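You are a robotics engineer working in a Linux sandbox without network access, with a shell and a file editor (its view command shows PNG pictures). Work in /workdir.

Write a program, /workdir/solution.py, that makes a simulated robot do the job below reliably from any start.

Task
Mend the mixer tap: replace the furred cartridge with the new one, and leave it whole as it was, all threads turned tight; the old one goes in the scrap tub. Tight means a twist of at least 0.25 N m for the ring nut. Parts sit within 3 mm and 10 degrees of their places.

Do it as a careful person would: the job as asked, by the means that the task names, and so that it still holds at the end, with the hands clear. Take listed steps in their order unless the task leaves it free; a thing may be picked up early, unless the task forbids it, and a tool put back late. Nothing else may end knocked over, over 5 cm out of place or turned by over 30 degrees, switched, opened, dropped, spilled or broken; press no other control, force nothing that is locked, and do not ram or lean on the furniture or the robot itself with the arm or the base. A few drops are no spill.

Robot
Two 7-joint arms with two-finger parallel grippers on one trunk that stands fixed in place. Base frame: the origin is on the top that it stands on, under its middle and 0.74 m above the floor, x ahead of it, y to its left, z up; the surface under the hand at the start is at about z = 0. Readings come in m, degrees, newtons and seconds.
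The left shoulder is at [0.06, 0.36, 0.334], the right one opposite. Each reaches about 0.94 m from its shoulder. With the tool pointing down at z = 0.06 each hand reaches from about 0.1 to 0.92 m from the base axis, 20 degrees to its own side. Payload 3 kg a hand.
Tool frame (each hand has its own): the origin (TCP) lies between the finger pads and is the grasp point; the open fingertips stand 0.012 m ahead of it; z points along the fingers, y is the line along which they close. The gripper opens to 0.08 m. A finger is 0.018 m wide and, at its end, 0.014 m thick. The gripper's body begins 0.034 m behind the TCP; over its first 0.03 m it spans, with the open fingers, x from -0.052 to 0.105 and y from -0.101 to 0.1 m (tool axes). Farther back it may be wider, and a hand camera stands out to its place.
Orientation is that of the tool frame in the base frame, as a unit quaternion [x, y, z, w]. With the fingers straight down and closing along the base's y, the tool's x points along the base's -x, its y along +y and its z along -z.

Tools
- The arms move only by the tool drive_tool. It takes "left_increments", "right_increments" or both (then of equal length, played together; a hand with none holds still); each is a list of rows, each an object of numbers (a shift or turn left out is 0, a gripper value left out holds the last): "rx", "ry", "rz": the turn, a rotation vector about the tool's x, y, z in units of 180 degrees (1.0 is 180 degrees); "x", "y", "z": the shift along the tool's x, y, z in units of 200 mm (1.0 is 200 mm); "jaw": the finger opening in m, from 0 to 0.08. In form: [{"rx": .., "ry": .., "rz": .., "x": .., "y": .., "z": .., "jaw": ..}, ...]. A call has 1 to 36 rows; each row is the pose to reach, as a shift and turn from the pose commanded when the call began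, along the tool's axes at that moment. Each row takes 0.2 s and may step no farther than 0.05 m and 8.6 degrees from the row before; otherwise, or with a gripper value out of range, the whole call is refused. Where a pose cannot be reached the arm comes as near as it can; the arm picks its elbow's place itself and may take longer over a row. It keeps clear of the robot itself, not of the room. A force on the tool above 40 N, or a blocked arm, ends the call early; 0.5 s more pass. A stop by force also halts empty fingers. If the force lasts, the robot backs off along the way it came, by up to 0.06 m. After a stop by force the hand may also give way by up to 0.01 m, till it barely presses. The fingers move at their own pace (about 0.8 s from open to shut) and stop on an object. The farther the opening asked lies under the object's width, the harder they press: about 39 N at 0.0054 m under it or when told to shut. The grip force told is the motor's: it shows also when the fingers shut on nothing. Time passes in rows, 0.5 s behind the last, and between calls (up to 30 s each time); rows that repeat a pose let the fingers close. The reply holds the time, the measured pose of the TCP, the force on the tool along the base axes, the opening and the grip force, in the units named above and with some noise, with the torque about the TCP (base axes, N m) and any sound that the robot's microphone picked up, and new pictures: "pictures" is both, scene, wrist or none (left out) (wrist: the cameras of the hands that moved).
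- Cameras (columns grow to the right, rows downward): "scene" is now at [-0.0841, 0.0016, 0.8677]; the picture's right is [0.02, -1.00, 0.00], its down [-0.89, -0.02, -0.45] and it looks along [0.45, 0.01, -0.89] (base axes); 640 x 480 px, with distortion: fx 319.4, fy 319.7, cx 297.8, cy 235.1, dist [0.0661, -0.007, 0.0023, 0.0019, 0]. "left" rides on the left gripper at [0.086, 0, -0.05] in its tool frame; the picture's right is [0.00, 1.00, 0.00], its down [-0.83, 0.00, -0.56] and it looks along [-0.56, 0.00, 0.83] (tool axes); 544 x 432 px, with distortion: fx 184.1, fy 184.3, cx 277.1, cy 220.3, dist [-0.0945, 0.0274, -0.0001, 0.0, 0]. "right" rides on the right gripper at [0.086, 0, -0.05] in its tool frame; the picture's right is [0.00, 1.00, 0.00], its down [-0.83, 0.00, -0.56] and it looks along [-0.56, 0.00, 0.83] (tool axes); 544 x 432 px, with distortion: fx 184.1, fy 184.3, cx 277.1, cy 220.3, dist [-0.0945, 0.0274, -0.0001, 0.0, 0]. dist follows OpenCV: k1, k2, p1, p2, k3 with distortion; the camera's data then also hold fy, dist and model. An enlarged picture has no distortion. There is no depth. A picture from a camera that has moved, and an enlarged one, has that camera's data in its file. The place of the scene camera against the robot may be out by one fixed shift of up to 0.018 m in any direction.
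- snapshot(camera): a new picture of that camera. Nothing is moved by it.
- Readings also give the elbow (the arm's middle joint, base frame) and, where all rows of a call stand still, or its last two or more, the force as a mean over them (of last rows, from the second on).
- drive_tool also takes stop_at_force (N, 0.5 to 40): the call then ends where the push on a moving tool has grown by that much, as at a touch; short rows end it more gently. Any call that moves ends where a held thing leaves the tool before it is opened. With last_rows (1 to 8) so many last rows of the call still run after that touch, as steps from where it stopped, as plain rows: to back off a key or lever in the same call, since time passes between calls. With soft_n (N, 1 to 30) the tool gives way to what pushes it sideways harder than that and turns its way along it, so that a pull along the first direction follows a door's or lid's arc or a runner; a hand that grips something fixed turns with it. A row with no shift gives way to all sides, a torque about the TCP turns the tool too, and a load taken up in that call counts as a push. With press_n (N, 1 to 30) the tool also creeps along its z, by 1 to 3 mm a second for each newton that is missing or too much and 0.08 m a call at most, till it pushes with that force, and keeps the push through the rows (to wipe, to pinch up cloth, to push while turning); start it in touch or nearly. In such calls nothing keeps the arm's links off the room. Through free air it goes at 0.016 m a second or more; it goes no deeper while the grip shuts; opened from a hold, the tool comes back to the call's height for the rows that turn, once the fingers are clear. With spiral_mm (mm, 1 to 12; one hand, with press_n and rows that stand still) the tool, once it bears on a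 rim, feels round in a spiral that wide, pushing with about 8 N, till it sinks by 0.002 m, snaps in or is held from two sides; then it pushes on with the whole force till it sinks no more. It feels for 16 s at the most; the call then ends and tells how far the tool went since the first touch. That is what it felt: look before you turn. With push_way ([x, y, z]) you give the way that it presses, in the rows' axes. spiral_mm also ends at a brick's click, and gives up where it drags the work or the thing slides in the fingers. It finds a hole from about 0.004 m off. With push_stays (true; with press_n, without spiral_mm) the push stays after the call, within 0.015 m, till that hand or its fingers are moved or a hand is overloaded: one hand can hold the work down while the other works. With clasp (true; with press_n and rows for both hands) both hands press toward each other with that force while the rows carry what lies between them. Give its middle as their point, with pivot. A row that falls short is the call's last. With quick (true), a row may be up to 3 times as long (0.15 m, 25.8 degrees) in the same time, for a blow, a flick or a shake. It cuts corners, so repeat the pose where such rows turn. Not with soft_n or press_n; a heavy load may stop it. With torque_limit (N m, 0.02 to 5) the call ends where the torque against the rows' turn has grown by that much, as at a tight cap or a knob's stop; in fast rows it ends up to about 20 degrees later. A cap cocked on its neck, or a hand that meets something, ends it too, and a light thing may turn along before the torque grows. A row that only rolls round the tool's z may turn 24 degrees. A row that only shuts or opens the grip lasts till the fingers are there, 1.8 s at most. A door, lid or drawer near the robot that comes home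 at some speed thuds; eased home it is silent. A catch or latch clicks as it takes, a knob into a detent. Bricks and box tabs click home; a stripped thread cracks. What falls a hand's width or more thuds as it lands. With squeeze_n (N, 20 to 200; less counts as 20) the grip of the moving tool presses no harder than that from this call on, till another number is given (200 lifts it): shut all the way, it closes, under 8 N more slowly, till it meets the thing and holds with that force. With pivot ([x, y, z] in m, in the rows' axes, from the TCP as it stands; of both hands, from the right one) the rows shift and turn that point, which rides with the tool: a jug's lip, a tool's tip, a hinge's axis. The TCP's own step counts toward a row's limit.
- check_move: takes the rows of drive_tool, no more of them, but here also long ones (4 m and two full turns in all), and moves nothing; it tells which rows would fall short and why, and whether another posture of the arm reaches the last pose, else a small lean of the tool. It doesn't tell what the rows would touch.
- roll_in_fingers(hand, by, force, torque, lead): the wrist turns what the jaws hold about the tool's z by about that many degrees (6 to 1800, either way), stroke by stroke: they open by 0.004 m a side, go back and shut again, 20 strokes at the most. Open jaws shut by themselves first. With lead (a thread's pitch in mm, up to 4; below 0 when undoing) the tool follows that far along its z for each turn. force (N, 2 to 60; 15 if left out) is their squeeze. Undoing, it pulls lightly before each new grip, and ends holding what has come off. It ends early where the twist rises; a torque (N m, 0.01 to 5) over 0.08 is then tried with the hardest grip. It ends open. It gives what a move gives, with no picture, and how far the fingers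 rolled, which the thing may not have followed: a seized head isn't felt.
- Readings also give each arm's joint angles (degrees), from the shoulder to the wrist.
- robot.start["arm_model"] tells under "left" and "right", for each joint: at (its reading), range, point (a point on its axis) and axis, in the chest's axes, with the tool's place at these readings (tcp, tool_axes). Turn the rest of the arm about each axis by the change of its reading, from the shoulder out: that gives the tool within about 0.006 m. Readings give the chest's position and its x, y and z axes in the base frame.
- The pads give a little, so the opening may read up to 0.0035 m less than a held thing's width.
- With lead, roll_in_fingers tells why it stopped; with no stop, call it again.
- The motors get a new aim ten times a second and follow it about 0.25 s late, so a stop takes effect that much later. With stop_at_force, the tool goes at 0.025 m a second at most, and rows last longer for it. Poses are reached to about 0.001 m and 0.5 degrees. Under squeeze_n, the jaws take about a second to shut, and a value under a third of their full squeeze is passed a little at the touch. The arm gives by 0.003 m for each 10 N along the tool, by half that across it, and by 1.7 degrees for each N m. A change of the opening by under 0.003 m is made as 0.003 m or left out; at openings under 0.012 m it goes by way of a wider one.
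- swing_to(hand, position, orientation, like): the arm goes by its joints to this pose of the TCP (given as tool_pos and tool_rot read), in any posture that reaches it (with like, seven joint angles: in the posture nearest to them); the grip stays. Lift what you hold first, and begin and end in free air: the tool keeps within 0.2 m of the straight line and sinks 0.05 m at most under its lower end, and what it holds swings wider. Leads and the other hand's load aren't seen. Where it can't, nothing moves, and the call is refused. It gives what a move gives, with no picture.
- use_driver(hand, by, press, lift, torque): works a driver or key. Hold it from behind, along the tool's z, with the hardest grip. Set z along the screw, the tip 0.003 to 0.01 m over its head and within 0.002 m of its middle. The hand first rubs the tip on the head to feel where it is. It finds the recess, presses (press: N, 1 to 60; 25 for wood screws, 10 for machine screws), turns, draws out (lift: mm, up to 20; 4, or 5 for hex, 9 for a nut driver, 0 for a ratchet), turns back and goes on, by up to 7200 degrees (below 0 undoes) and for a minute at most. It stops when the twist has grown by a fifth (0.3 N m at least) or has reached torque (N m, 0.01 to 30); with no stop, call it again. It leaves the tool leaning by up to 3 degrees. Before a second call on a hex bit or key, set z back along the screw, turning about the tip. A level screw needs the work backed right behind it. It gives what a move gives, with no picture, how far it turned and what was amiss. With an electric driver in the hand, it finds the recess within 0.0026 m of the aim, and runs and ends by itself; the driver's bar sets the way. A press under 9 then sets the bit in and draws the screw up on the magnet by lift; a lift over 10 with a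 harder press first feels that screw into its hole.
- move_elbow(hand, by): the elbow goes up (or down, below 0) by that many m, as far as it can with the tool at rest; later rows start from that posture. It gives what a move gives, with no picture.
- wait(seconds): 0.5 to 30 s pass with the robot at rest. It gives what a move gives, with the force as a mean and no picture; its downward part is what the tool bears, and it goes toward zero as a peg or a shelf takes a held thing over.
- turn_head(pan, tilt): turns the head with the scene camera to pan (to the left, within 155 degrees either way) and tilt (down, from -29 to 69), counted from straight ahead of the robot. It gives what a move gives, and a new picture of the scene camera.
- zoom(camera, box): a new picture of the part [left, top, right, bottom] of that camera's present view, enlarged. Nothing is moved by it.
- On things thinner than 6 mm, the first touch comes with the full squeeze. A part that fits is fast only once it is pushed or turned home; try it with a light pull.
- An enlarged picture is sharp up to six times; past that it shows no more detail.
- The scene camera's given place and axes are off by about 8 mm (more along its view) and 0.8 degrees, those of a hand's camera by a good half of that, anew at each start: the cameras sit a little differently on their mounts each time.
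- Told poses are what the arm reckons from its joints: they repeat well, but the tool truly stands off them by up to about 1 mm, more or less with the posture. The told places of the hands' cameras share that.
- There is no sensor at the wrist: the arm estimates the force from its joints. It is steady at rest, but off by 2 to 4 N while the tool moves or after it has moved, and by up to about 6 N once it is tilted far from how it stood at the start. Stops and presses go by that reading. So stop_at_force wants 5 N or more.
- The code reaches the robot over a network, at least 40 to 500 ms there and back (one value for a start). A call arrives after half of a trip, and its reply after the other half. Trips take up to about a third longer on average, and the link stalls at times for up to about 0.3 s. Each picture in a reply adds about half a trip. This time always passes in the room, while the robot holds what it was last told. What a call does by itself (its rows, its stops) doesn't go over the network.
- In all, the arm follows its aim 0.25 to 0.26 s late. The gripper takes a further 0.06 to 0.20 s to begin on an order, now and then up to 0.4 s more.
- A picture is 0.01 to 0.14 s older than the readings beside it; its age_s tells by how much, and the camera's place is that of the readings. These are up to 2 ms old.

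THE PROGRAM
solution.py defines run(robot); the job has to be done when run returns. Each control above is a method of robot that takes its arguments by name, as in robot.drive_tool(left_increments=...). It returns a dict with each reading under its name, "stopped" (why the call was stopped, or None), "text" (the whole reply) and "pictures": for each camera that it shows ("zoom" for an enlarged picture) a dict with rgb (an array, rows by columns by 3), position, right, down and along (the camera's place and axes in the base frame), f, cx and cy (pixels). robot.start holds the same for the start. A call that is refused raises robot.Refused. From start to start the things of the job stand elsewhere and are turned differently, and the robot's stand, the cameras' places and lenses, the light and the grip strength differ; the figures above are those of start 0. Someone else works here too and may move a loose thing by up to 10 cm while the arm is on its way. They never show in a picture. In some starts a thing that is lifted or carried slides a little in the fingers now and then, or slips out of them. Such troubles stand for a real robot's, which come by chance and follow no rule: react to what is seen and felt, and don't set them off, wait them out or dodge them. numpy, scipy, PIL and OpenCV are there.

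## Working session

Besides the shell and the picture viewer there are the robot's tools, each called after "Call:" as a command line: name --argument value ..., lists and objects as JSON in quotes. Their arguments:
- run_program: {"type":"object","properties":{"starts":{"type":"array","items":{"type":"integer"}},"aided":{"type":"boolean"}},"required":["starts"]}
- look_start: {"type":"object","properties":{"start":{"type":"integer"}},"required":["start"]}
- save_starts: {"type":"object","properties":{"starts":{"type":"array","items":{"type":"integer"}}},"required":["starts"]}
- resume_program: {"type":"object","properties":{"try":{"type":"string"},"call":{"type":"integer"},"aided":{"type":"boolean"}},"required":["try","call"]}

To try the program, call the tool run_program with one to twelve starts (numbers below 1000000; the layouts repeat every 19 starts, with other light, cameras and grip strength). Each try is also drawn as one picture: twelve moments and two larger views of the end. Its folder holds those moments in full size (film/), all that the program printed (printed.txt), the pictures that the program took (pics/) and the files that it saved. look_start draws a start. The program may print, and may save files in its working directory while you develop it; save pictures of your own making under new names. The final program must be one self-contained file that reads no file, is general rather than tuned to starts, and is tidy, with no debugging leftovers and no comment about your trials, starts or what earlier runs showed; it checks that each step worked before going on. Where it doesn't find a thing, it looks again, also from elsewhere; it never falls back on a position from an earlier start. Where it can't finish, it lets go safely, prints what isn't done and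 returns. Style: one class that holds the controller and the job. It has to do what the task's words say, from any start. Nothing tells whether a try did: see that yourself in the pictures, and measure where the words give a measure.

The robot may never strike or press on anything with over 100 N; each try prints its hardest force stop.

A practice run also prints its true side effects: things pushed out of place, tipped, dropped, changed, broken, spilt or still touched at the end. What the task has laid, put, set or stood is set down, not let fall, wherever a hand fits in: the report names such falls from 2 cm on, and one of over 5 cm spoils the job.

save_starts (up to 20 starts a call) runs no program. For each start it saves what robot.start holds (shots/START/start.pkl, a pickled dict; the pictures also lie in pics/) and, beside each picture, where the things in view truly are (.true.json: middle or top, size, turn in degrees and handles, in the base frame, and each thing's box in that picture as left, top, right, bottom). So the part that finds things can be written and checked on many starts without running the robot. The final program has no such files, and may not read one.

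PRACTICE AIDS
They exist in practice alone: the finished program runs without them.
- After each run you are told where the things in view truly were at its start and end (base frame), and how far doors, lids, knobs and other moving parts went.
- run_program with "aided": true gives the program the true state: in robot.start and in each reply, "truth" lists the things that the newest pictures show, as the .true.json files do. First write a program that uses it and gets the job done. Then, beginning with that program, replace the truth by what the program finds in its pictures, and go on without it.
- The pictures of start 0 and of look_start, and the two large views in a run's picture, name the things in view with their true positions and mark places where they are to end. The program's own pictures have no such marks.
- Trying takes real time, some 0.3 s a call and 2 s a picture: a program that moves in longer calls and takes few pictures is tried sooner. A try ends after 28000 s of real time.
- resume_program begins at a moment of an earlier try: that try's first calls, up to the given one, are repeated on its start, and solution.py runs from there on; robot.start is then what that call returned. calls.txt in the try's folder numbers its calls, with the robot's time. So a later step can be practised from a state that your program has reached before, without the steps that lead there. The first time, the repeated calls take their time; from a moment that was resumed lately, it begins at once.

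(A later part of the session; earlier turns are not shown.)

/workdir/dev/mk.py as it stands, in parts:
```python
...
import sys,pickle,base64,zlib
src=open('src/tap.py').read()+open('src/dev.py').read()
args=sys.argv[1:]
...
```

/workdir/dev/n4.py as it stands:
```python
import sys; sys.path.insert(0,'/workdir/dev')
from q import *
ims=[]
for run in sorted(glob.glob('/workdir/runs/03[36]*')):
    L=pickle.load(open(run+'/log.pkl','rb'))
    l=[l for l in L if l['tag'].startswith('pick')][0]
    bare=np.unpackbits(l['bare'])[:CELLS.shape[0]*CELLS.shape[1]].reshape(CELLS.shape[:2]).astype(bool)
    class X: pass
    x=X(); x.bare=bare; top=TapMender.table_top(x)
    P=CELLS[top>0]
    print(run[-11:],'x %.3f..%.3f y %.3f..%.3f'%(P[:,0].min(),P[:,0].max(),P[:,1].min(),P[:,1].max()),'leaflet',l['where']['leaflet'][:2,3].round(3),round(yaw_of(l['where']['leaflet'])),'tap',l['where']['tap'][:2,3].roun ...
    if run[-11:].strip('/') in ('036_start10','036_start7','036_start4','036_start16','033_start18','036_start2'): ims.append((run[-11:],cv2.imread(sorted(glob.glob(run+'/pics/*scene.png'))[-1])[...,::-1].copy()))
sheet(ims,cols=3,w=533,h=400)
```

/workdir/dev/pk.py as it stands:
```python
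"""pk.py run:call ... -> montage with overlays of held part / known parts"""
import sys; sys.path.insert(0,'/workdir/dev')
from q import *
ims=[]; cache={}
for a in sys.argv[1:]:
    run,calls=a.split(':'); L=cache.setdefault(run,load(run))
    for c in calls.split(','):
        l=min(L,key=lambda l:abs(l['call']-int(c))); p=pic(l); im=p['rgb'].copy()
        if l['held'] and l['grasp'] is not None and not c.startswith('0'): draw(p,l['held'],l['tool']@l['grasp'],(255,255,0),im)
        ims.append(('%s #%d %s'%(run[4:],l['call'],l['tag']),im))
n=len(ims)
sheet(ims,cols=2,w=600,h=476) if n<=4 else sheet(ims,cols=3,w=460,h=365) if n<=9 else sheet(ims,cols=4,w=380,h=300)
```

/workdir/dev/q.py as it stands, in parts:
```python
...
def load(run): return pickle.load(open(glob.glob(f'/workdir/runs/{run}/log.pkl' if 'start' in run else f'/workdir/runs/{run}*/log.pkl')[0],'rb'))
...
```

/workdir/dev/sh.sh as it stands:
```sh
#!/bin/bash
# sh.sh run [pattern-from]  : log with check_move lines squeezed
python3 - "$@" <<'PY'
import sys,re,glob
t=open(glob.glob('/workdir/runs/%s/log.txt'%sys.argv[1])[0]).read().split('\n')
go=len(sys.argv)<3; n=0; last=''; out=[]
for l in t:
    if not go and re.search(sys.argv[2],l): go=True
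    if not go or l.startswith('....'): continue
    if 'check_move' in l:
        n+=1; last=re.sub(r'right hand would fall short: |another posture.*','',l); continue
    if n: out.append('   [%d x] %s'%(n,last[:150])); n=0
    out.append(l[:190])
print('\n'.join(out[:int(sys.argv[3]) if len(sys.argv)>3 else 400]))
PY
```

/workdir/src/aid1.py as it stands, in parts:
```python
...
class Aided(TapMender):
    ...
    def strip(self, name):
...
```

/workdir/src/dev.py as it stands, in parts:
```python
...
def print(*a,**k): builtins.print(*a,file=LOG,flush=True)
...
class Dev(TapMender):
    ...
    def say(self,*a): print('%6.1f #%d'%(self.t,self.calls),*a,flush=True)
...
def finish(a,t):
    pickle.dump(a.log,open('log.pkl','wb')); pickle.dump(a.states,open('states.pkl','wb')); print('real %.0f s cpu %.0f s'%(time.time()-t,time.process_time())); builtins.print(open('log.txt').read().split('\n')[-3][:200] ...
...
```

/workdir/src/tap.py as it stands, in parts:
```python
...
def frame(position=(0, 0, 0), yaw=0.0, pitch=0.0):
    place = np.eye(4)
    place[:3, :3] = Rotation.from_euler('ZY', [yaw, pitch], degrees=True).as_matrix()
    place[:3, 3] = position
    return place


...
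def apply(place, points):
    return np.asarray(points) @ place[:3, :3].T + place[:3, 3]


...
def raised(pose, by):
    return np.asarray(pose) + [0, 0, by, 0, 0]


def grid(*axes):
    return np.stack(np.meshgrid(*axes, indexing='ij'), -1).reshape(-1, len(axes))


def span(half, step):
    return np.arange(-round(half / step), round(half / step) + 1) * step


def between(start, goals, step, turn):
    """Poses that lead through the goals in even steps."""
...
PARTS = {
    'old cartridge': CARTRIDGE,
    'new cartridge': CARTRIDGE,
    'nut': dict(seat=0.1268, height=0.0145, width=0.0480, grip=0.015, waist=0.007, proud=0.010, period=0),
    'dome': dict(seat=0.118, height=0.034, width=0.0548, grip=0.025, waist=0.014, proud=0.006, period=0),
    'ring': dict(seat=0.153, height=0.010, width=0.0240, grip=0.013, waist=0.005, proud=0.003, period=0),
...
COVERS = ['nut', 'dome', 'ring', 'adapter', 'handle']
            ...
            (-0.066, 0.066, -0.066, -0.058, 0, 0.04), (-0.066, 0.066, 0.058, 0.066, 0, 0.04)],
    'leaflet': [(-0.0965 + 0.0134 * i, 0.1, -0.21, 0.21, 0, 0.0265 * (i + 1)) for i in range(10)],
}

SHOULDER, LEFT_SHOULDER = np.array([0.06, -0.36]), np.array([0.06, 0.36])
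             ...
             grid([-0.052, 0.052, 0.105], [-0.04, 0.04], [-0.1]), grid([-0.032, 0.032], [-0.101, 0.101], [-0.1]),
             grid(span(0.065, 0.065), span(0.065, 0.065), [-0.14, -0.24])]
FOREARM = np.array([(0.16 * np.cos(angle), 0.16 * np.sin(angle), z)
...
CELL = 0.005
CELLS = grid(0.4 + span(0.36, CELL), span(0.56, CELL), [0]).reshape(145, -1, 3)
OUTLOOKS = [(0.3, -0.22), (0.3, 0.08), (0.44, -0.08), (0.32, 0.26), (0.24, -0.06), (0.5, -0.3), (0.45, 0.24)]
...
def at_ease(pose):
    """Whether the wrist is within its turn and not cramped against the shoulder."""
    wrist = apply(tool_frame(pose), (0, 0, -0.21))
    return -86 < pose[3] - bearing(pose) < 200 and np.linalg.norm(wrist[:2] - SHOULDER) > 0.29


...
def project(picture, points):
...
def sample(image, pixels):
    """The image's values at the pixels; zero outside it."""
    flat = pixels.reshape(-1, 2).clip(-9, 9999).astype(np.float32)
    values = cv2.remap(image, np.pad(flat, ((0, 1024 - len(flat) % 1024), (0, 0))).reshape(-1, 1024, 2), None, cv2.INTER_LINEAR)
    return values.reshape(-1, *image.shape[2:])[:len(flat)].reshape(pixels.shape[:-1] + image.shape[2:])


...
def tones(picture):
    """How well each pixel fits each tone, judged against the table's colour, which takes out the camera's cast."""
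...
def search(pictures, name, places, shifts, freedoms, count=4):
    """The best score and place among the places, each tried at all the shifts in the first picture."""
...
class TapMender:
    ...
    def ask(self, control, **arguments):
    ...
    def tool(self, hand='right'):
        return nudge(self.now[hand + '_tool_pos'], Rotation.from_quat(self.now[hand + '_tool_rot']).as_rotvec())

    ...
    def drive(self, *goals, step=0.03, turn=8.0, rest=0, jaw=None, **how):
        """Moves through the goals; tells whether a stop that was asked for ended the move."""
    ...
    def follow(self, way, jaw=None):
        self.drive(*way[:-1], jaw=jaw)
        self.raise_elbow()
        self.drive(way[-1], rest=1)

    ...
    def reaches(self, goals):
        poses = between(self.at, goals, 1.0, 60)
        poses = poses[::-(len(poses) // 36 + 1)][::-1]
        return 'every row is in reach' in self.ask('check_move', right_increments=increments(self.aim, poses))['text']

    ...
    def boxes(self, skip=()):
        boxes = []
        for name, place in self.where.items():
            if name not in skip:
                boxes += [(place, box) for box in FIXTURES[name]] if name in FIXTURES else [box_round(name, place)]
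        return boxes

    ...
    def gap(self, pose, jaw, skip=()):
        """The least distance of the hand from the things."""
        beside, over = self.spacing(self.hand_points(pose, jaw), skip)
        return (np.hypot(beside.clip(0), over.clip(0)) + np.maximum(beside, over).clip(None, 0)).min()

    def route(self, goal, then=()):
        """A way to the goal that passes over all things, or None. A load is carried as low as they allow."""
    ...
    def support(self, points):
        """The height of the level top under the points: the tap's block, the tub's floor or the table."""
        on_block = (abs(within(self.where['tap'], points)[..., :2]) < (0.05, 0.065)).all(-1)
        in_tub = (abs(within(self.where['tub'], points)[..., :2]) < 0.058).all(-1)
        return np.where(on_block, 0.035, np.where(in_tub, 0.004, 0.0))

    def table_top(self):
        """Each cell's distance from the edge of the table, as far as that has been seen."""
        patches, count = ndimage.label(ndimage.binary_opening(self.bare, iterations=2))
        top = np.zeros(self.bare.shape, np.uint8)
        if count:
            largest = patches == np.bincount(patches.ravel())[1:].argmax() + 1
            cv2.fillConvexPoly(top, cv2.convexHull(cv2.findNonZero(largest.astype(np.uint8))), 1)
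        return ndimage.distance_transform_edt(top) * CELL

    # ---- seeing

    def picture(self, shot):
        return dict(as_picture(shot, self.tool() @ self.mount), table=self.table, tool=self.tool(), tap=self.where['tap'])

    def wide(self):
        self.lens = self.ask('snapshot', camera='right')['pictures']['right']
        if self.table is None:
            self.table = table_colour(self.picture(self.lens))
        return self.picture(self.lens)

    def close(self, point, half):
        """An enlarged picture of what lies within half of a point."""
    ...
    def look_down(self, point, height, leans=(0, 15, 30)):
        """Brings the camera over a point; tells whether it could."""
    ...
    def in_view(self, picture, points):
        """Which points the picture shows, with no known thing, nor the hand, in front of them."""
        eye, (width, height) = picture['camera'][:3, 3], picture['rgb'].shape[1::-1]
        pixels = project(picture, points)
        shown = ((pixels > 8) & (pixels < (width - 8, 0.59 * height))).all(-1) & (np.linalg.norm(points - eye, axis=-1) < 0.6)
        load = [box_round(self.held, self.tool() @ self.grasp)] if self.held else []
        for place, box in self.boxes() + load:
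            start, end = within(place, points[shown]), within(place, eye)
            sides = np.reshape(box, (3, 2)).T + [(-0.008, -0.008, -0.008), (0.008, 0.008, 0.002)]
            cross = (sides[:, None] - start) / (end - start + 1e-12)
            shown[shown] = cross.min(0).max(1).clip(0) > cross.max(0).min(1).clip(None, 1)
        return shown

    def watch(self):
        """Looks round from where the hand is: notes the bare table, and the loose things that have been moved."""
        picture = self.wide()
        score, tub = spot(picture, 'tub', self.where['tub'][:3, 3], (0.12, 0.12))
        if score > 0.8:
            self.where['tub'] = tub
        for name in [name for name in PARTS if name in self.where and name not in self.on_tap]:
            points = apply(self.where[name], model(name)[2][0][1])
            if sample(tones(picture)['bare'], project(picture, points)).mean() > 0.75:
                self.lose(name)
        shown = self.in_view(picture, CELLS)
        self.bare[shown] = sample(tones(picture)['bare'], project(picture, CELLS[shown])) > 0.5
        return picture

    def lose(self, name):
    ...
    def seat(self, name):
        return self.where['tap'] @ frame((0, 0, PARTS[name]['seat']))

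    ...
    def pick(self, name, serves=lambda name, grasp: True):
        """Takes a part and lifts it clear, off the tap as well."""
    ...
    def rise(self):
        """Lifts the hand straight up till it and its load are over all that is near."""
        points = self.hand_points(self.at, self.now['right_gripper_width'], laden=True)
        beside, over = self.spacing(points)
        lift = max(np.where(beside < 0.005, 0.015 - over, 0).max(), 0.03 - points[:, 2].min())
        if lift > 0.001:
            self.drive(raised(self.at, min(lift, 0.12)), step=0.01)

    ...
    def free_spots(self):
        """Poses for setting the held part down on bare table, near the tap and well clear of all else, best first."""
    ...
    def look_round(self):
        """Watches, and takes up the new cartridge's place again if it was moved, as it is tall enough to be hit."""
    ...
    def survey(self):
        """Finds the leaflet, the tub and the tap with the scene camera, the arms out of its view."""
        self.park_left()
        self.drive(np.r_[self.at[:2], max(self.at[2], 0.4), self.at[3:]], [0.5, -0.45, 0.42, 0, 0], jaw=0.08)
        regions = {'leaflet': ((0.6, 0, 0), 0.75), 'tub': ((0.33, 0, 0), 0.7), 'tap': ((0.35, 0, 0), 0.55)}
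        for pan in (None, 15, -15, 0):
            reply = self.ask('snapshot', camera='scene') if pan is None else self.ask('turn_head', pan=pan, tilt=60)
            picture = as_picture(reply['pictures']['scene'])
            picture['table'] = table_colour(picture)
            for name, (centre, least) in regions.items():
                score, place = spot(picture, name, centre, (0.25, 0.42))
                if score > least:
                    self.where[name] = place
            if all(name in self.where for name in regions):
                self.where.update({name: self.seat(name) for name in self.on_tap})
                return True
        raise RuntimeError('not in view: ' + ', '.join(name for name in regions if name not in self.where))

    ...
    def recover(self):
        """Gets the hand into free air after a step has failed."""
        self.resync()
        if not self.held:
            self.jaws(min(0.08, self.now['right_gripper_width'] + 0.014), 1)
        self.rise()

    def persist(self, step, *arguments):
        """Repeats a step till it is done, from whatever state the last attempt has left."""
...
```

View /tmp/m.png

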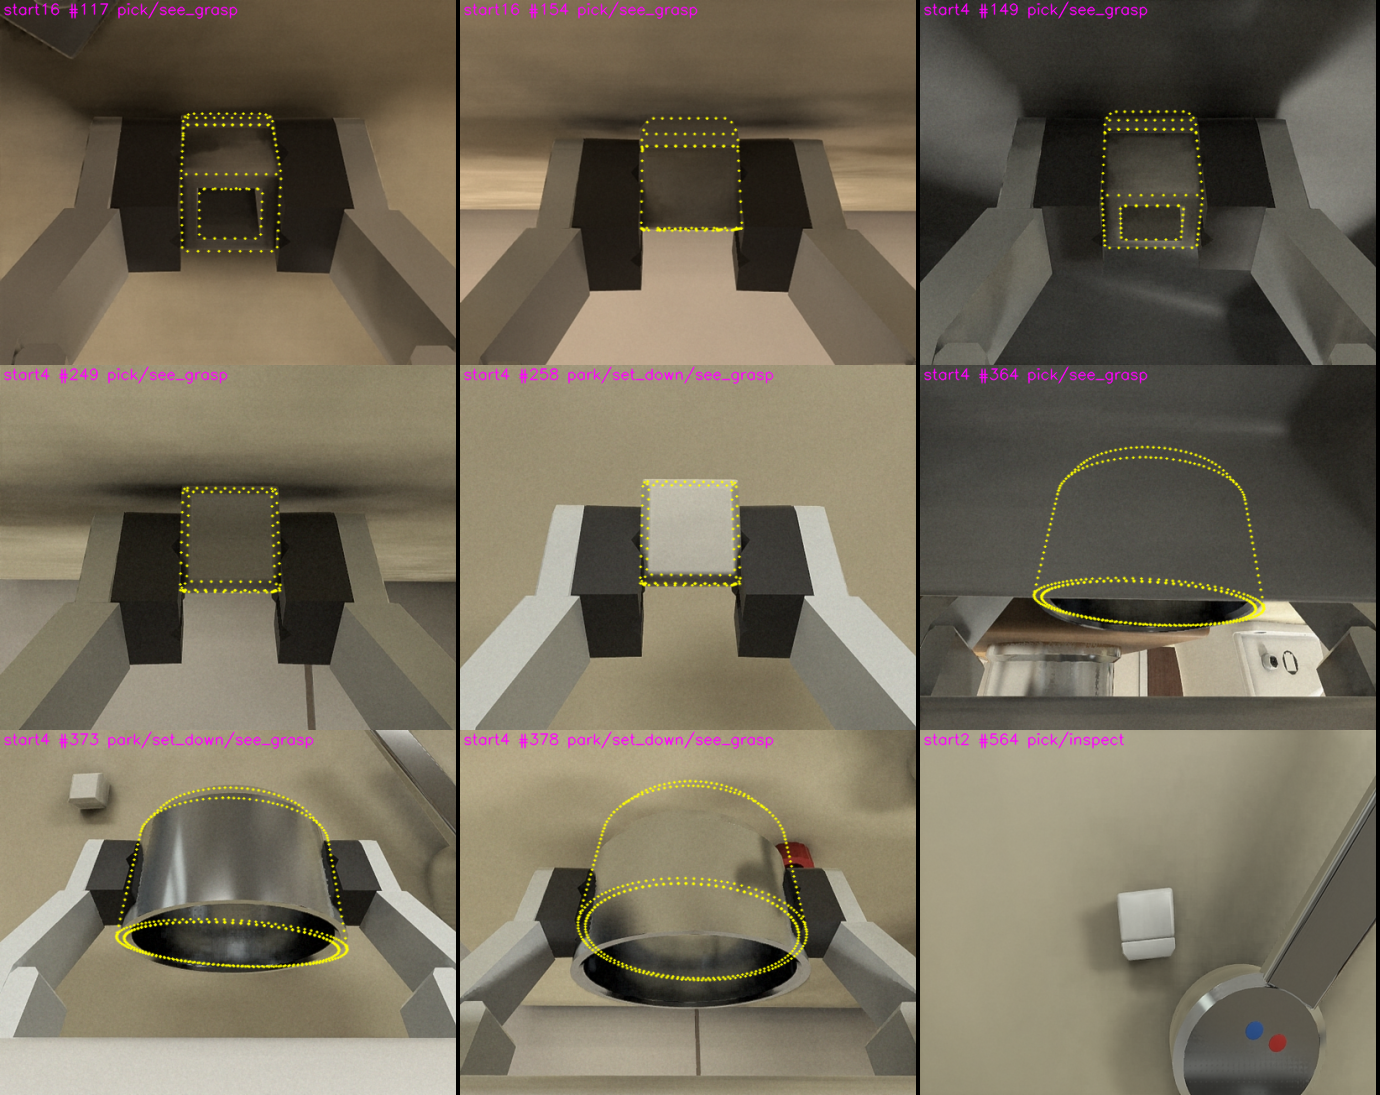

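```bash
cd /workdir && dev/sh.sh 036_start8 'DROPPED \(.nut' 200 | grep -av "drive_tool stopped\|check_move\|POSTURE" | cut -c1-175 | awk 'NR<12 || (NR>36 && NR<84)'
```

```text
 338.2 #230   DROPPED ('nut', 'set_down') [ 0.3548 -0.0702  0.106  93.8006 -0.    ]
Trying again: the nut slipped out of the fingers.
 345.3 #237   sift nut [[0.44, -0.09]] -> [(np.float64(0.68), [0.434, -0.09, 0.0], 0)]
 349.7 #241   inspect nut [ 0.4343 -0.0896  0.    ] q 0.77 at [ 0.4341 -0.0894  0.    ] yaw -0.0 tilt 0.0
 349.7 #241 STEP scrap old cartridge
 349.7 #242   grasp old cartridge [0.     0.     0.0478] [ 0.3546  0.1004  0.2143 -0.4984 -0.    ]
 355.4 #245   look old cartridge q 0.65 at [0.3544 0.1004 0.0953] yaw 0.0 tilt 0.0
 364.4 #252   hold old cartridge q 0.60 seen-grasp [-0.  -0.1  0.4] pitch 0.4
 372.3 #260       drive_tool heard: thud z 0.2053 F [1.5, 2.8, 0.4] w 0.0801
 373.9 #261   DROPPED ('old cartridge', 'set_down') [ 0.3053  0.0339  0.2049 18.9564 -0.0384]
Trying again: the old cartridge slipped out of the fingers.
 582.1 #451   sift old cartridge [[0.275, -0.025], [0.19, -0.015], [0.225, -0.11], [0.235, -0.015]] -> [(np.float64(0.55), [0.296, -0.022, 0.017], 90)]
 591.5 #455   inspect old cartridge [ 0.2564 -0.0181  0.    ] NOT SEEN q 0.30 {'name': 'furred cartridge', 'centre': [0.353, 0.1, 0.134], 'size': [0.035, 0.037, 0.079], 'yaw':
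 596.8 #463   sift old cartridge [[0.28, -0.025], [0.22, -0.105], [0.245, -0.015], [0.42, 0.075]] -> []
 608.3 #475   sift old cartridge [[0.285, -0.02], [0.19, -0.015], [0.225, -0.105], [0.305, 0.13]] -> []
 617.0 #483   sift old cartridge [[0.28, -0.035], [0.25, -0.01], [0.19, -0.015], [0.42, 0.105]] -> []
 627.5 #491   sift old cartridge [[0.23, -0.12], [0.295, -0.02], [0.355, 0.005], [0.54, -0.01]] -> []
 637.6 #497   sift old cartridge [[0.7, -0.17], [0.615, -0.18]] -> []
 645.4 #501   sift old cartridge [[0.215, -0.116]] -> []
Trying again: the old cartridge is nowhere to be seen.
 651.6 #510   sift old cartridge [[0.24, -0.02], [0.285, -0.015], [0.225, -0.105], [0.19, -0.015]] -> []
 660.9 #518   sift old cartridge [[0.29, -0.025], [0.245, -0.015], [0.19, -0.015], [0.225, -0.105]] -> []
 669.7 #526   sift old cartridge [[0.275, -0.025], [0.19, -0.015], [0.235, -0.015], [0.225, -0.11]] -> [(np.float64(0.56), [0.296, -0.021, 0.017], 90)]
 678.5 #530   inspect old cartridge [ 0.2564 -0.0176  0.    ] q 0.60 at [ 0.2957 -0.0213  0.0174] yaw 174.4 tilt 90.0
 682.1 #534   inspect old cartridge [ 0.2564 -0.0175  0.    ] q 0.61 at [ 0.2958 -0.0212  0.0174] yaw 174.5 tilt 90.0
Trying again: the fingers cannot get at the old cartridge.
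 686.4 #539   inspect old cartridge [ 0.2565 -0.0174  0.    ] NOT SEEN q 0.36 {'name': 'furred cartridge', 'centre': [0.353, 0.1, 0.134], 'size': [0.035, 0.037, 0.079], 'yaw':
 686.4 #539   LOSE old cartridge ['pick']
 690.1 #547   sift old cartridge [[0.225, -0.105], [0.24, -0.02], [0.19, -0.015], [0.32, 0.165]] -> []
 698.3 #555   sift old cartridge [[0.28, -0.025], [0.19, -0.015], [0.235, -0.015], [0.225, -0.11]] -> []
 707.3 #563   sift old cartridge [[0.22, -0.105], [0.29, -0.02], [0.245, -0.015], [0.19, -0.015]] -> []
 716.6 #571   sift old cartridge [[0.285, -0.02], [0.21, -0.11], [0.245, -0.015], [0.42, 0.09]] -> []
 725.7 #579   sift old cartridge [[0.23, -0.12], [0.29, -0.025], [0.355, 0.005], [0.54, -0.01]] -> []
 737.2 #591   sift old cartridge [[0.285, -0.02], [0.19, -0.015], [0.22, -0.11], [0.305, 0.13]] -> []
 745.3 #599   sift old cartridge [[0.28, -0.035], [0.19, -0.015], [0.25, -0.015], [0.215, -0.11]] -> []
 758.2 #606   sift old cartridge [[0.385, -0.115], [0.425, -0.12], [0.555, -0.13], [0.65, -0.175]] -> [(np.float64(0.69), [0.364, -0.127, 0.0], 0)]
 763.7 #610   inspect old cartridge [ 0.3645 -0.1269  0.    ] q 0.67 at [ 0.3645 -0.127   0.    ] yaw 1.7 tilt 0.0
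 763.7 #611   grasp old cartridge [15.      0.      0.0478] [ 0.3645 -0.127   0.119  16.674  -0.    ]
 771.1 #614   look old cartridge q 0.70 at [ 0.3645 -0.1269  0.0004] yaw 1.6 tilt 0.0
 783.9 #624   hold old cartridge q 0.73 seen-grasp [-0.5 -0.2  0.7] pitch 0.4
 788.3 #627   LOSE new cartridge ['set_down', 'watch']
 788.3 #629   sift new cartridge [[0.235, -0.105], [0.285, -0.025]] -> []
 794.8 #633   hold old cartridge q 0.70 seen-grasp [-0.9 -0.1  0.5] pitch 1.0
 801.5 #636   descend True over 0.5 side [-0.1 -0.4] [ 0.2113 -0.1101  0.0618 58.803   0.2102]
 805.0 #640   look old cartridge q 0.78 at [ 0.2113 -0.1102  0.0045] yaw 43.9 tilt 0.1
 805.0 #640 STEP put_on new cartridge
 811.8 #648   sift new cartridge [[0.28, -0.03], [0.185, -0.015]] -> []
 818.3 #655   sift new cartridge [[0.285, -0.025], [0.19, -0.02], [0.425, 0.09]] -> []
 828.6 #663   sift new cartridge [[0.28, -0.03], [0.185, -0.015]] -> []
 835.0 #669   sift new cartridge [[0.26, -0.02], [0.19, -0.02]] -> []
 841.1 #676   sift new cartridge [[0.29, -0.02], [0.24, -0.015], [0.19, -0.015]] -> []
 851.4 #681   sift new cartridge [[0.27, -0.015]] -> []
 860.2 #698   sift new cartridge [[0.285, -0.03], [0.19, -0.015], [0.25, -0.01]] -> []
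 867.4 #705   sift new cartridge [[0.29, -0.02], [0.255, -0.01], [0.19, -0.015]] -> []
 878.0 #711   sift new cartridge [[0.212, -0.122]] -> [(np.float64(0.73), [0.212, -0.11, 0.004], 0)]
 882.2 #715   inspect new cartridge [ 0.2118 -0.1104  0.004 ] q 0.75 at [ 0.2117 -0.1102  0.004 ] yaw 43.8 tilt 0.0
 885.8 #719   inspect new cartridge [ 0.2117 -0.1102  0.004 ] q 0.78 at [ 0.2117 -0.1102  0.004 ] yaw 44.4 tilt 0.0
 885.8 #720   grasp new cartridge [45.      0.      0.0478] [ 0.2117 -0.1102  0.123  89.4391 -0.    ]
```

```bash
cd /workdir && python dev/pk.py 036_start8:153,157,237,241,448,455,530,610 036_start4:346; python - <<'E'
import pickle
L=pickle.load(open('/workdir/runs/036_start8/log.pkl','rb'))
seen={}
for l in L:
    for k,t in l['truth'].items():
        v=(tuple(t.get('centre',())),t['tilt'])
        if k in('dome','nut','old cartridge') and 140<l['call']<960 and seen.get(k)!=v: seen[k]=v; print(l['call'],k,v,t['size'])
E
```

```text
Traceback (most recent call last):
  File "<stdin>", line 6, in <module>
KeyError: 'tilt'
```

View /tmp/m.png

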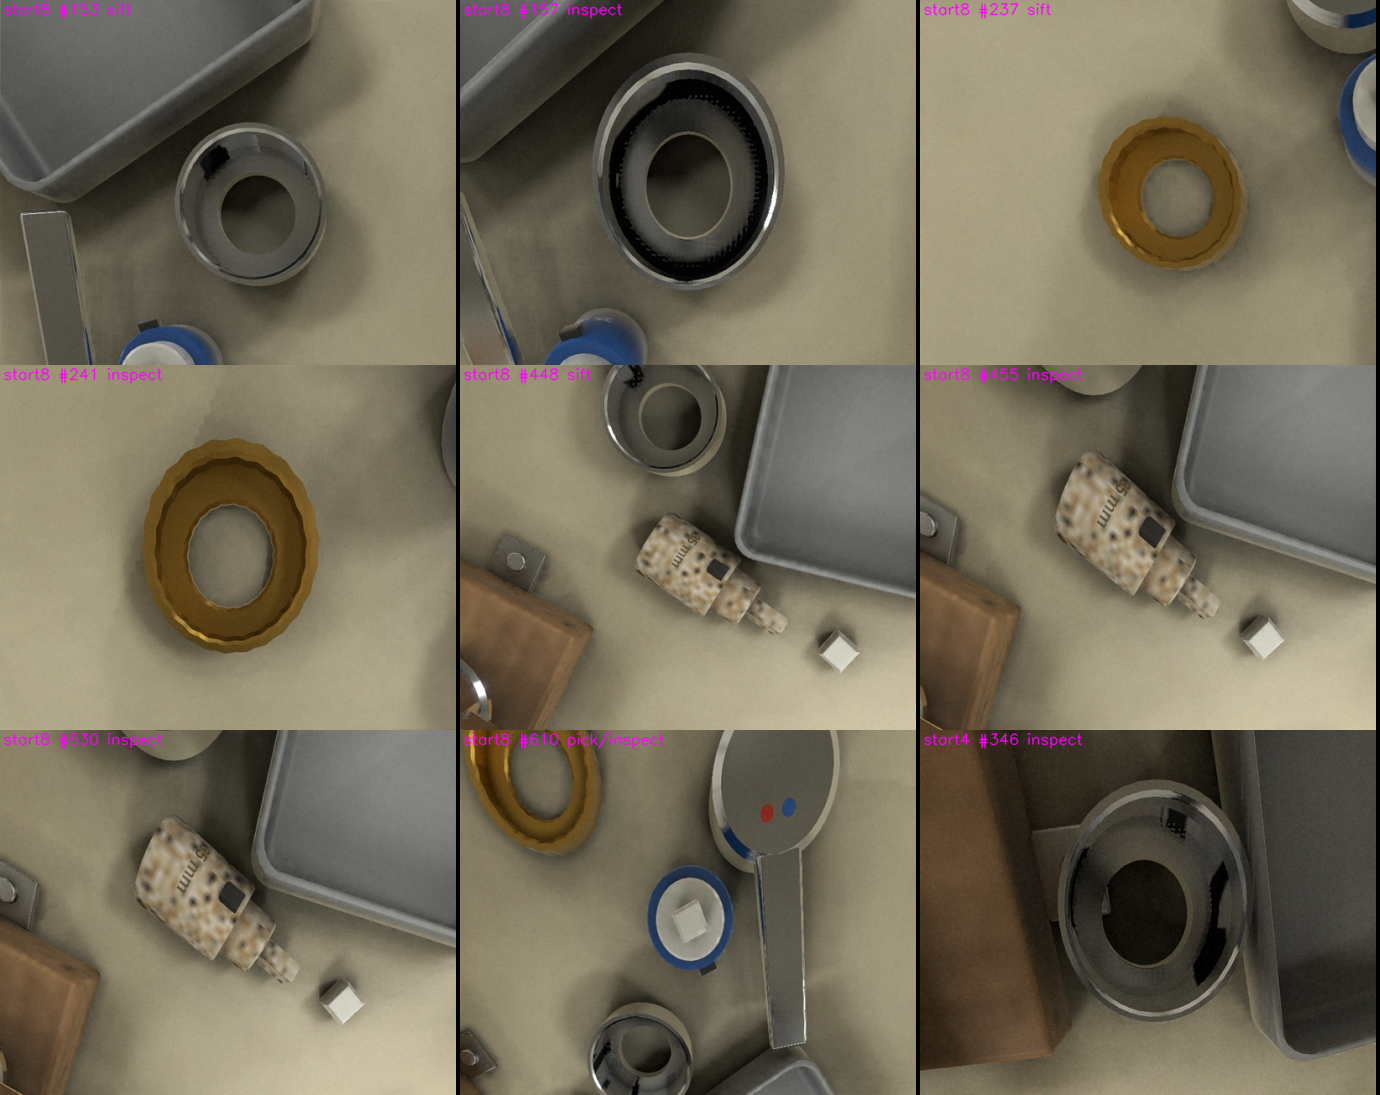

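```bash
cd /workdir && cp src/tap.py src/tap_v1.py && python - <<'E'
s=open('src/tap.py').read()
def rep(a,b):
    global s
    assert s.count(a)==1,(s.count(a),a)
    s=s.replace(a,b)
rep('''    'leaflet': [(-0.0965 + 0.0134 * i, 0.1, -0.21, 0.21, 0, 0.0265 * (i + 1)) for i in range(10)],
''','''    'leaflet': [(-0.0965 + 0.0134 * i, 0.1, -0.21, 0.21, 0, 0.0265 * (i + 1)) for i in range(10)],
    'wall': [(0, 1, -2, 2, 0, 2)],
''')
rep("grid(span(0.065, 0.065), span(0.065, 0.065), [-0.14, -0.24])]","grid(span(0.065, 0.065), span(0.065, 0.065), [-0.14, -0.22, -0.3])]")
rep("CELLS = grid(0.4 + span(0.36, CELL), span(0.56, CELL), [0]).reshape(145, -1, 3)","CELLS = grid(0.42 + span(0.38, CELL), span(0.56, CELL), [0]).reshape(153, -1, 3)")
rep('''        self.bare[shown] = sample(tones(picture)['bare'], project(picture, CELLS[shown])) > 0.5
''','''        self.bare[shown] = sample(tones(picture)['bare'], project(picture, CELLS[shown])) > 0.5
        self.place_wall()
''')
rep('''    # ---- seeing
''','''    def place_wall(self):
        """Takes the wall to stand right behind the leaflet, or behind the farthest table top that has been seen."""
        seen = CELLS[self.table_top() > 0][:, 0]
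        self.where['wall'] = frame((seen.max(initial=self.where['leaflet'][0, 3] + 0.1), 0, 0))

    # ---- seeing
''')
rep('''                self.where.update({name: self.seat(name) for name in self.on_tap})
                return True''','''                self.where.update({name: self.seat(name) for name in self.on_tap})
                self.place_wall()
                return True''')
rep("for place, box in self.boxes() + load:","for place, box in self.boxes(['wall']) + load:")
open('src/tap.py','w').write(s)
E
sed -i 's/\[:CELLS.shape\[0\]\*CELLS.shape\[1\]\]/[:CELLS.shape[0]*CELLS.shape[1]]/' dev/n4.py
cat > src/data.py <<'E'
CAP=3000
def run(robot):
    a=Dev(robot); t=time.time(); rng=np.random.default_rng(int(abs(robot.start['right_tool_pos'][0])*1e4)+1)
    def shots(name):
        a.tag=['data',name]
        for outlook in [a.lost[name][:2]]+OUTLOOKS:
            a.truth.pop(name,None)
            if a.look_down(outlook,.33,(20,30,0)):
                a.wide()
                if name not in a.truth: a.ask('snapshot',camera='scene')
                if name in a.truth: break
        else:
            a.say('no truth',name); a.lost.pop(name); return
        tr=a.truth[name]; c=np.array(tr['centre']); a.say('FALLEN',name,tr)
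        p=np.r_[c[:2]+rng.uniform(-.012,.012,2),a.support(c)]
        a.close(p+[0,0,.01],(.06 if name=='handle' else .03)+PARTS[name]['height']/2+.02)
        p=np.r_[c[:2]+rng.uniform(-.004,.004,2),a.support(c)]
        half=0.1 if name == 'handle' else PARTS[name]['height'] / 2 + 0.04
        if a.look_down(p,p[2]+PARTS[name]['height']+.13):
            a.close(p+[0,0,.01],half); here=a.at
            n=0
            for sh in ((-.1,0),(0,.1),(0,-.1),(.08,0)):
                g=here+np.r_[apply(frame(yaw=here[3]),(*sh,0)),0,0]
                w=at_ease(g) and a.gap(g,.08)>.025 and a.route(g)
                if w and n<2: a.follow(w); a.close(p+[0,0,.01],half); n+=1
        if c[2]<.1 and c[2]>-.01:
            a.where[name]=frame((c[0],c[1],0)) if name!='handle' else frame((c[0],c[1],0),tr['yaw']+90)@frame((.036,0,0))
        a.lost.pop(name,None); a.tag=[]
    try:
        for st in (a.survey,a.calibrate,a.take_stock): a.persist(st)
        for name in COVERS[::-1]+['old cartridge','new cartridge']:
            try:
                a.pick(name); a.look_round()
                spots=[p for p,_ in zip(a.free_spots(),range(14))]
                way=None
                while not way: way=a.route(raised(spots[rng.integers(len(spots))],.045+rng.uniform(0,.05)))
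                k=int(len(way)*rng.uniform(.15,.9)); a.drive(*way[:k+1])
                lean=rng.choice([0,15,-15,25]); q=raised(a.at,.015)+[0,0,0,0,lean]
                if lean and a.gap(q,.08)>.01 and a.reaches([q]): a.drive(q)
                nxt=between(a.at,way[k+1:],.03,8)[:3] or [a.at]
                a.held=None; a.drive(*nxt,jaw=.08); a.lost[name]=a.tool()[:3,3]; a.ask('wait',seconds=3)
            except RuntimeError as e:
                a.say('ERR',e); a.recover()
                if name not in a.lost: continue
            a.rise(); shots(name)
    except Exception: print(traceback.format_exc())
    finally: finish(a,t)
E
python dev/mk.py src/data.py
```

```text
(no output)
```

Call:
run_program --starts '[0,3,5,6,11,12,13,14,15,17]' --aided true

```text
start 0: the program ran to its end; ended at 459 s after 338 calls; force stops 1, the hardest at 40 N; side effects: none; picture: runs/037_start0/film.png
truly, at the start (base frame, m): new cartridge middle [0.297, 0.049, 0.04], turned -61.0 degrees; dome cover middle [0.305, 0.2, 0.135], turned -90.0 degrees; mixer handle middle [0.268, 0.2, 0.174], turned -90.0 degrees; scrap tub top [0.294, -0.166, 0.004], turned -54.0 degrees; leaflet middle [0.561, 0.079, 0.133], turned -74.0 degrees
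truly, at the end (base frame, m): new cartridge middle [0.418, -0.043, 0.04], turned -88.0 degrees; hot stop ring middle [0.23, 0.054, 0.005], turned -90.0 degrees; stem adapter middle [0.278, 0.089, 0.008], turned -16.0 degrees; ring nut middle [0.305, 0.2, 0.139], turned -136.0 degrees; dome cover middle [0.455, -0.218, 0.017], turned -91.0 degrees; mixer handle middle [0.377, -0.209, 0.017], turned -78.0 degrees; furred cartridge middle [0.303, 0.2, 0.135], turned -90.0 degrees; scrap tub top [0.27, -0.198, 0.004], turned -65.0 degrees; leaflet middle [0.561, 0.079, 0.133], turned -74.0 degrees; scrap tub middle [0.27, -0.198, 0.02], turned -65.0 degrees
 446.7 #324 FALLEN new cartridge {'name': 'new cartridge', 'centre': [0.418, -0.043, 0.04], 'size': [0.035, 0.037, 0.079], 'yaw': -88.0, 'tilt': 0, 'foot_top_z': [0.0, 0.079]}

start 3: the program ran to its end; ended at 565 s after 380 calls; force stops 0; side effects: mx furred was dropped, not set down; picture: runs/037_start3/film.png
truly, at the start (base frame, m): new cartridge middle [0.36, 0.01, 0.04], turned -115.0 degrees; dome cover middle [0.355, 0.15, 0.135], turned -90.0 degrees; mixer handle middle [0.318, 0.15, 0.174], turned -90.0 degrees; scrap tub top [0.369, -0.174, 0.004], turned -167.0 degrees
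truly, at the end (base frame, m): new cartridge middle [0.35, 0.03, 0.04], turned -109.0 degrees; hot stop ring middle [0.243, -0.022, 0.005], turned -96.0 degrees; stem adapter middle [0.14, -0.044, 0.008], turned -84.0 degrees; ring nut middle [0.228, 0.044, 0.007], turned 37.0 degrees; dome cover middle [0.456, -0.007, 0.017], turned -63.0 degrees; mixer handle middle [0.362, -0.06, 0.018], turned -74.0 degrees; furred cartridge middle [0.41, -0.005, 0.029], turned 175.0 degrees; scrap tub top [0.369, -0.174, 0.004], turned -167.0 degrees; leaflet middle [0.67, 0.094, 0.133], turned -90.0 degrees; scrap tub middle [0.369, -0.174, 0.02], turned -167.0 degrees
 550.9 #365 FALLEN new cartridge {'name': 'new cartridge', 'centre': [0.35, 0.03, 0.04], 'size': [0.035, 0.037, 0.079], 'yaw': -109.0, 'tilt': 0, 'foot_top_z': [0.0, 0.079]}

start 5: the program ran to its end; ended at 433 s after 341 calls; force stops 0; side effects: none; picture: runs/037_start5/film.png
truly, at the start (base frame, m): new cartridge middle [0.406, 0.008, 0.04], turned 26.0 degrees; dome cover middle [0.355, 0.2, 0.135], turned -90.0 degrees; mixer handle middle [0.318, 0.2, 0.174], turned -90.0 degrees; scrap tub top [0.235, -0.148, 0.004], turned -79.0 degrees; leaflet middle [0.643, 0.177, 0.133], turned -84.0 degrees
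truly, at the end (base frame, m): new cartridge middle [0.469, 0.0, 0.018], turned -105.0 degrees; hot stop ring middle [0.53, -0.052, 0.005], turned -53.0 degrees; stem adapter middle [-0.041, 0.115, 0.008], turned -94.0 degrees; ring nut middle [0.338, 0.056, 0.007], turned -10.0 degrees; dome cover middle [0.496, -0.003, 0.027], turned -118.0 degrees; mixer handle middle [0.278, 0.025, 0.011], turned 36.0 degrees; furred cartridge middle [0.378, 0.017, 0.04], turned -90.0 degrees; scrap tub top [0.235, -0.148, 0.004], turned -79.0 degrees; leaflet middle [0.643, 0.177, 0.133], turned -84.0 degrees; scrap tub middle [0.235, -0.148, 0.02], turned -79.0 degrees
 430.7 #340 ERR the fingers cannot get at the new cartridge

start 6: the program ran to its end; ended at 526 s after 389 calls; force stops 0; side effects: none; picture: runs/037_start6/film.png
truly, at the start (base frame, m): new cartridge middle [0.112, 0.016, 0.04], turned 35.0 degrees; dome cover middle [0.355, 0.1, 0.135], turned -90.0 degrees; mixer handle middle [0.318, 0.1, 0.174], turned -90.0 degrees; scrap tub top [0.409, -0.103, 0.004], turned -74.0 degrees; leaflet middle [0.638, 0.114, 0.133], turned -91.0 degrees; scrap tub middle [0.409, -0.103, 0.02], turned -74.0 degrees
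truly, at the end (base frame, m): new cartridge middle [0.305, -0.191, 0.016], turned -25.0 degrees; hot stop ring middle [0.262, -0.087, 0.012], turned 132.0 degrees; stem adapter middle [0.456, 0.158, 0.008], turned 84.0 degrees; ring nut middle [0.316, -0.018, 0.007], turned 40.0 degrees; dome cover middle [0.48, -0.012, 0.017], turned 95.0 degrees; mixer handle middle [0.259, -0.003, 0.018], turned -28.0 degrees; furred cartridge middle [0.384, -0.136, 0.022], turned -175.0 degrees; scrap tub top [0.409, -0.108, 0.004], turned -73.0 degrees; scrap tub middle [0.409, -0.108, 0.02], turned -73.0 degrees; leaflet middle [0.639, 0.115, 0.133], turned -91.0 degrees
 508.7 #368 FALLEN new cartridge {'name': 'new cartridge', 'centre': [0.305, -0.191, 0.016], 'size': [0.035, 0.037, 0.079], 'yaw': -25.0, 'tilt': 90, 'foot_top_z': [-0.009, 0.042]}

start 11: the program ran to its end; ended at 631 s after 529 calls; force stops 0; side effects: mx furred was dropped, not set down; picture: runs/037_start11/film.png
truly, at the start (base frame, m): new cartridge middle [0.229, -0.034, 0.04], turned -63.0 degrees; dome cover middle [0.355, 0.1, 0.135], turned -90.0 degrees; mixer handle middle [0.318, 0.1, 0.174], turned -90.0 degrees; scrap tub top [0.347, -0.23, 0.004], turned -105.0 degrees; leaflet middle [0.617, 0.113, 0.133], turned -87.0 degrees
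truly, at the end (base frame, m): 
 631.0 #529 no truth new cartridge

start 12: the program ran to its end; ended at 492 s after 419 calls; force stops 0; side effects: none; picture: runs/037_start12/film.png
truly, at the start (base frame, m): new cartridge middle [0.391, 0.034, 0.04], turned -160.0 degrees; dome cover middle [0.305, 0.15, 0.135], turned -90.0 degrees; mixer handle middle [0.268, 0.15, 0.174], turned -90.0 degrees; scrap tub top [0.273, -0.126, 0.004], turned 32.0 degrees; leaflet middle [0.58, 0.042, 0.133], turned -97.0 degrees; scrap tub middle [0.273, -0.126, 0.02], turned 32.0 degrees
truly, at the end (base frame, m): new cartridge middle [0.349, -0.007, 0.04], turned -105.0 degrees; hot stop ring middle [0.385, -0.136, 0.012], turned -39.0 degrees; stem adapter middle [0.454, 0.214, 0.008], turned -23.0 degrees; ring nut middle [0.414, -0.235, 0.007], turned -101.0 degrees; dome cover middle [0.218, 0.047, 0.017], turned -135.0 degrees; mixer handle middle [0.274, -0.137, 0.021], turned -155.0 degrees; scrap tub top [0.27, -0.129, 0.004], turned 35.0 degrees; leaflet middle [0.581, 0.042, 0.133], turned -97.0 degrees; scrap tub middle [0.27, -0.129, 0.02], turned 35.0 degrees
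 481.3 #404 FALLEN new cartridge {'name': 'new cartridge', 'centre': [0.349, -0.007, 0.04], 'size': [0.035, 0.037, 0.079], 'yaw': -105.0, 'tilt': 0, 'foot_top_z': [0.0, 0.079]}

start 13: the program ran to its end; ended at 594 s after 533 calls; force stops 0; side effects: mx furred was dropped, not set down; picture: runs/037_start13/film.png
truly, at the start (base frame, m): new cartridge middle [0.401, -0.079, 0.04], turned 92.0 degrees; dome cover middle [0.355, 0.1, 0.135], turned -90.0 degrees; mixer handle middle [0.318, 0.1, 0.174], turned -90.0 degrees; scrap tub top [0.203, -0.086, 0.004], turned 128.0 degrees; leaflet middle [0.585, 0.085, 0.133], turned -79.0 degrees
truly, at the end (base frame, m): 
 593.5 #533 no truth new cartridge

start 14: the program ran to its end; ended at 499 s after 375 calls; force stops 0; side effects: none; picture: runs/037_start14/film.png
truly, at the start (base frame, m): new cartridge middle [0.428, 0.111, 0.04], turned 10.0 degrees; dome cover middle [0.305, 0.15, 0.135], turned -90.0 degrees; mixer handle middle [0.268, 0.15, 0.174], turned -90.0 degrees; scrap tub top [0.386, -0.15, 0.004], turned 2.0 degrees; leaflet middle [0.581, 0.241, 0.133], turned -85.0 degrees
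truly, at the end (base frame, m): new cartridge middle [0.42, 0.051, 0.04], turned -2.0 degrees; hot stop ring middle [0.176, -0.044, 0.005], turned 24.0 degrees; stem adapter middle [0.03, -0.045, 0.008], turned 35.0 degrees; ring nut middle [0.379, 0.021, 0.025], turned -21.0 degrees; dome cover middle [0.24, -0.088, 0.017], turned -61.0 degrees; mixer handle middle [0.154, -0.184, 0.017], turned -102.0 degrees; furred cartridge middle [0.202, 0.002, 0.018], turned 133.0 degrees; scrap tub top [0.386, -0.15, 0.004], turned 2.0 degrees; leaflet middle [0.581, 0.241, 0.133], turned -85.0 degrees; scrap tub middle [0.386, -0.15, 0.02], turned 2.0 degrees
 487.8 #362 FALLEN new cartridge {'name': 'new cartridge', 'centre': [0.42, 0.051, 0.04], 'size': [0.035, 0.037, 0.079], 'yaw': -2.0, 'tilt': 0, 'foot_top_z': [0.0, 0.079]}

start 15: the program ran to its end; ended at 584 s after 384 calls; force stops 0; side effects: mx furred was dropped, not set down; picture: runs/037_start15/film.png
truly, at the start (base frame, m): new cartridge middle [0.425, 0.16, 0.04], turned 138.0 degrees; dome cover middle [0.355, 0.1, 0.135], turned -90.0 degrees; mixer handle middle [0.318, 0.1, 0.174], turned -90.0 degrees; scrap tub top [0.154, -0.136, 0.004], turned 35.0 degrees; leaflet middle [0.642, 0.029, 0.133], turned -85.0 degrees
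truly, at the end (base frame, m): new cartridge middle [0.48, 0.018, 0.019], turned 34.0 degrees; hot stop ring middle [0.39, -0.061, 0.005], turned 83.0 degrees; stem adapter middle [0.28, -0.182, 0.008], turned -89.0 degrees; ring nut middle [0.407, -0.101, 0.007], turned 173.0 degrees; dome cover middle [0.467, -0.177, 0.017], turned 175.0 degrees; mixer handle middle [0.318, -0.071, 0.018], turned -88.0 degrees; furred cartridge middle [0.412, 0.246, 0.019], turned -40.0 degrees; scrap tub top [0.154, -0.136, 0.004], turned 35.0 degrees; leaflet middle [0.642, 0.029, 0.133], turned -85.0 degrees
 570.4 #371 FALLEN new cartridge {'name': 'new cartridge', 'centre': [0.48, 0.018, 0.019], 'size': [0.035, 0.037, 0.079], 'yaw': 34.0, 'tilt': 85, 'foot_top_z': [-0.003, 0.041]}

start 17: the program ran to its end; ended at 542 s after 432 calls; force stops 0; side effects: mx adapter on the floor; picture: runs/037_start17/film.png
truly, at the start (base frame, m): new cartridge middle [0.202, 0.187, 0.04], turned 39.0 degrees; dome cover middle [0.355, 0.15, 0.135], turned -90.0 degrees; mixer handle middle [0.318, 0.15, 0.174], turned -90.0 degrees; scrap tub top [0.307, -0.068, 0.004], turned 32.0 degrees; leaflet middle [0.58, 0.147, 0.133], turned -83.0 degrees; scrap tub middle [0.307, -0.068, 0.02], turned 32.0 degrees
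truly, at the end (base frame, m): new cartridge middle [0.263, -0.102, 0.044], turned -99.0 degrees; hot stop ring middle [0.332, 0.032, 0.005], turned -86.0 degrees; ring nut middle [0.299, -0.225, 0.007], turned -91.0 degrees; dome cover middle [0.258, -0.05, 0.032], turned 36.0 degrees; mixer handle middle [0.408, -0.125, 0.011], turned -67.0 degrees; furred cartridge middle [0.368, 0.013, 0.04], turned -88.0 degrees; scrap tub top [0.299, -0.074, 0.004], turned 30.0 degrees; scrap tub middle [0.299, -0.074, 0.02], turned 30.0 degrees; leaflet middle [0.58, 0.147, 0.133], turned -83.0 degrees
 530.5 #418 FALLEN new cartridge {'name': 'new cartridge', 'centre': [0.263, -0.102, 0.044], 'size': [0.035, 0.037, 0.079], 'yaw': -99.0, 'tilt': 0, 'foot_top_z': [0.004, 0.083]}
```

```bash
cd /workdir; python - <<'E'
import glob,re,ast
for f in sorted(glob.glob('runs/037*/log.txt')):
    out=[]
    for l in open(f):
        m=re.search(r'FALLEN (.*?) (\{.*)',l)
        if m: t=ast.literal_eval(m[2]); out.append('%s %d'%(m[1].replace(' cartridge',''),t['tilt'])+('' if abs(t['foot_top_z'][0])<.0015 else '@%.3f'%t['foot_top_z'][0]))
        elif 'no truth' in l or 'ERR' in l or 'Error' in l or 'leant' in l: out.append('['+l.split(None,2)[2].strip()[:90]+']')
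    print(f[9:16],'; '.join(out))
E
dev/sh.sh 037_start0 'grasp nut' 12 | cut -c1-230
```

```text
start0/ handle 91@-0.010; adapter 90; ring 0; dome 0; [ERR the arm was stopped on its way: stopped in row 23 (right hand): the force on the tool ]; [ERR the fingers did not close on the old cartridge]; new 0
start11 handle 178@-0.005; adapter 90; ring 90@-0.004; [no truth dome]; [no truth nut]; [no truth old cartridge]; [no truth new cartridge]
start12 handle 90@-0.010; adapter 0; ring 90@-0.004; dome 0; nut 0; old 0; new 0
start13 handle 0; adapter 90; ring 0; dome 0; [no truth nut]; old 46@-0.006; [no truth new cartridge]
start14 handle 90@-0.014; adapter 90; ring 0; dome 0; nut 90@-0.003; old 90@-0.005; new 0
start15 handle 0; adapter 180; ring 180; [no truth dome]; nut 180; old 90@-0.004; new 85@-0.003
start17 handle 0; [no truth adapter]; ring 0; dome 90; nut 17@-0.003; old 0; new 0@0.004
start3/ handle 0; adapter 90; ring 180; dome 0; nut 180; old 71@-0.005; new 0
start5/ handle 22@-0.028; adapter 90; ring 0; dome 90@-0.005; nut 0; old 0; [ERR the fingers cannot get at the new cartridge]
start6/ handle 0; adapter 90; ring 90@-0.005; dome 180; nut 0; old 90@-0.002; new 90@-0.009
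 255.9 #216   grasp nut [0.    0.    0.072] [ 0.3046  0.2     0.1818  0.4846 -0.    ]
 261.6 #219   look nut q 0.75 at [0.3049 0.2003 0.1268] yaw 0.5 tilt 0.0 | err [-0.1  0.3  0. ] yaw 0 tilt 0
 384.8 #279   hold nut q 0.72 seen-grasp [ 0.5  0.2 -0.4] pitch 0.2  err [-0.5  0.  -0.1] yaw 47 tilt 0
 395.2 #284   SHIFTED tub ((0.291, -0.167, 0.02), -53.0) ((0.27, -0.198, 0.02), -65.0)
 395.2 #284       drive_tool stopped in row 23 : the force on the tool passed its limit at 40 N (the readings are from after the stop); the commanded pose is now the measured one z 0.0673 F 
 395.2 #284 ERR the arm was stopped on its way: stopped in row 23 (right hand): the force on the tool passed its limit at 40 N (the readings are from after the stop); the commanded pose is n
 396.1 #286   grasp old cartridge [0.     0.     0.0478] [ 0.3046  0.2     0.2143  0.4846 -0.    ]
 401.9 #289   look old cartridge q 0.59 at [0.305  0.2    0.0953] yaw 0.7 tilt 0.0 | err [ 0.7 -0.1 -0.2] yaw 1 tilt 0
 410.7 #295 ERR the fingers did not close on the old cartridge
 416.4 #300   inspect new cartridge [0.298  0.0503 0.    ] q 0.77 at [0.2977 0.0492 0.    ] yaw 29.2 tilt 0.0 | err [-0.5 -0.5 -0.5] yaw 0 tilt 0
 416.4 #301   grasp new cartridge [15.      0.      0.0478] [ 0.2977  0.0492  0.119  44.2341 -0.    ]
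 421.8 #304   look new cartridge q 0.77 at [0.2977 0.0492 0.0012] yaw 29.3 tilt 0.0 | err [-0.5 -0.4  0.7] yaw 0 tilt 0
```

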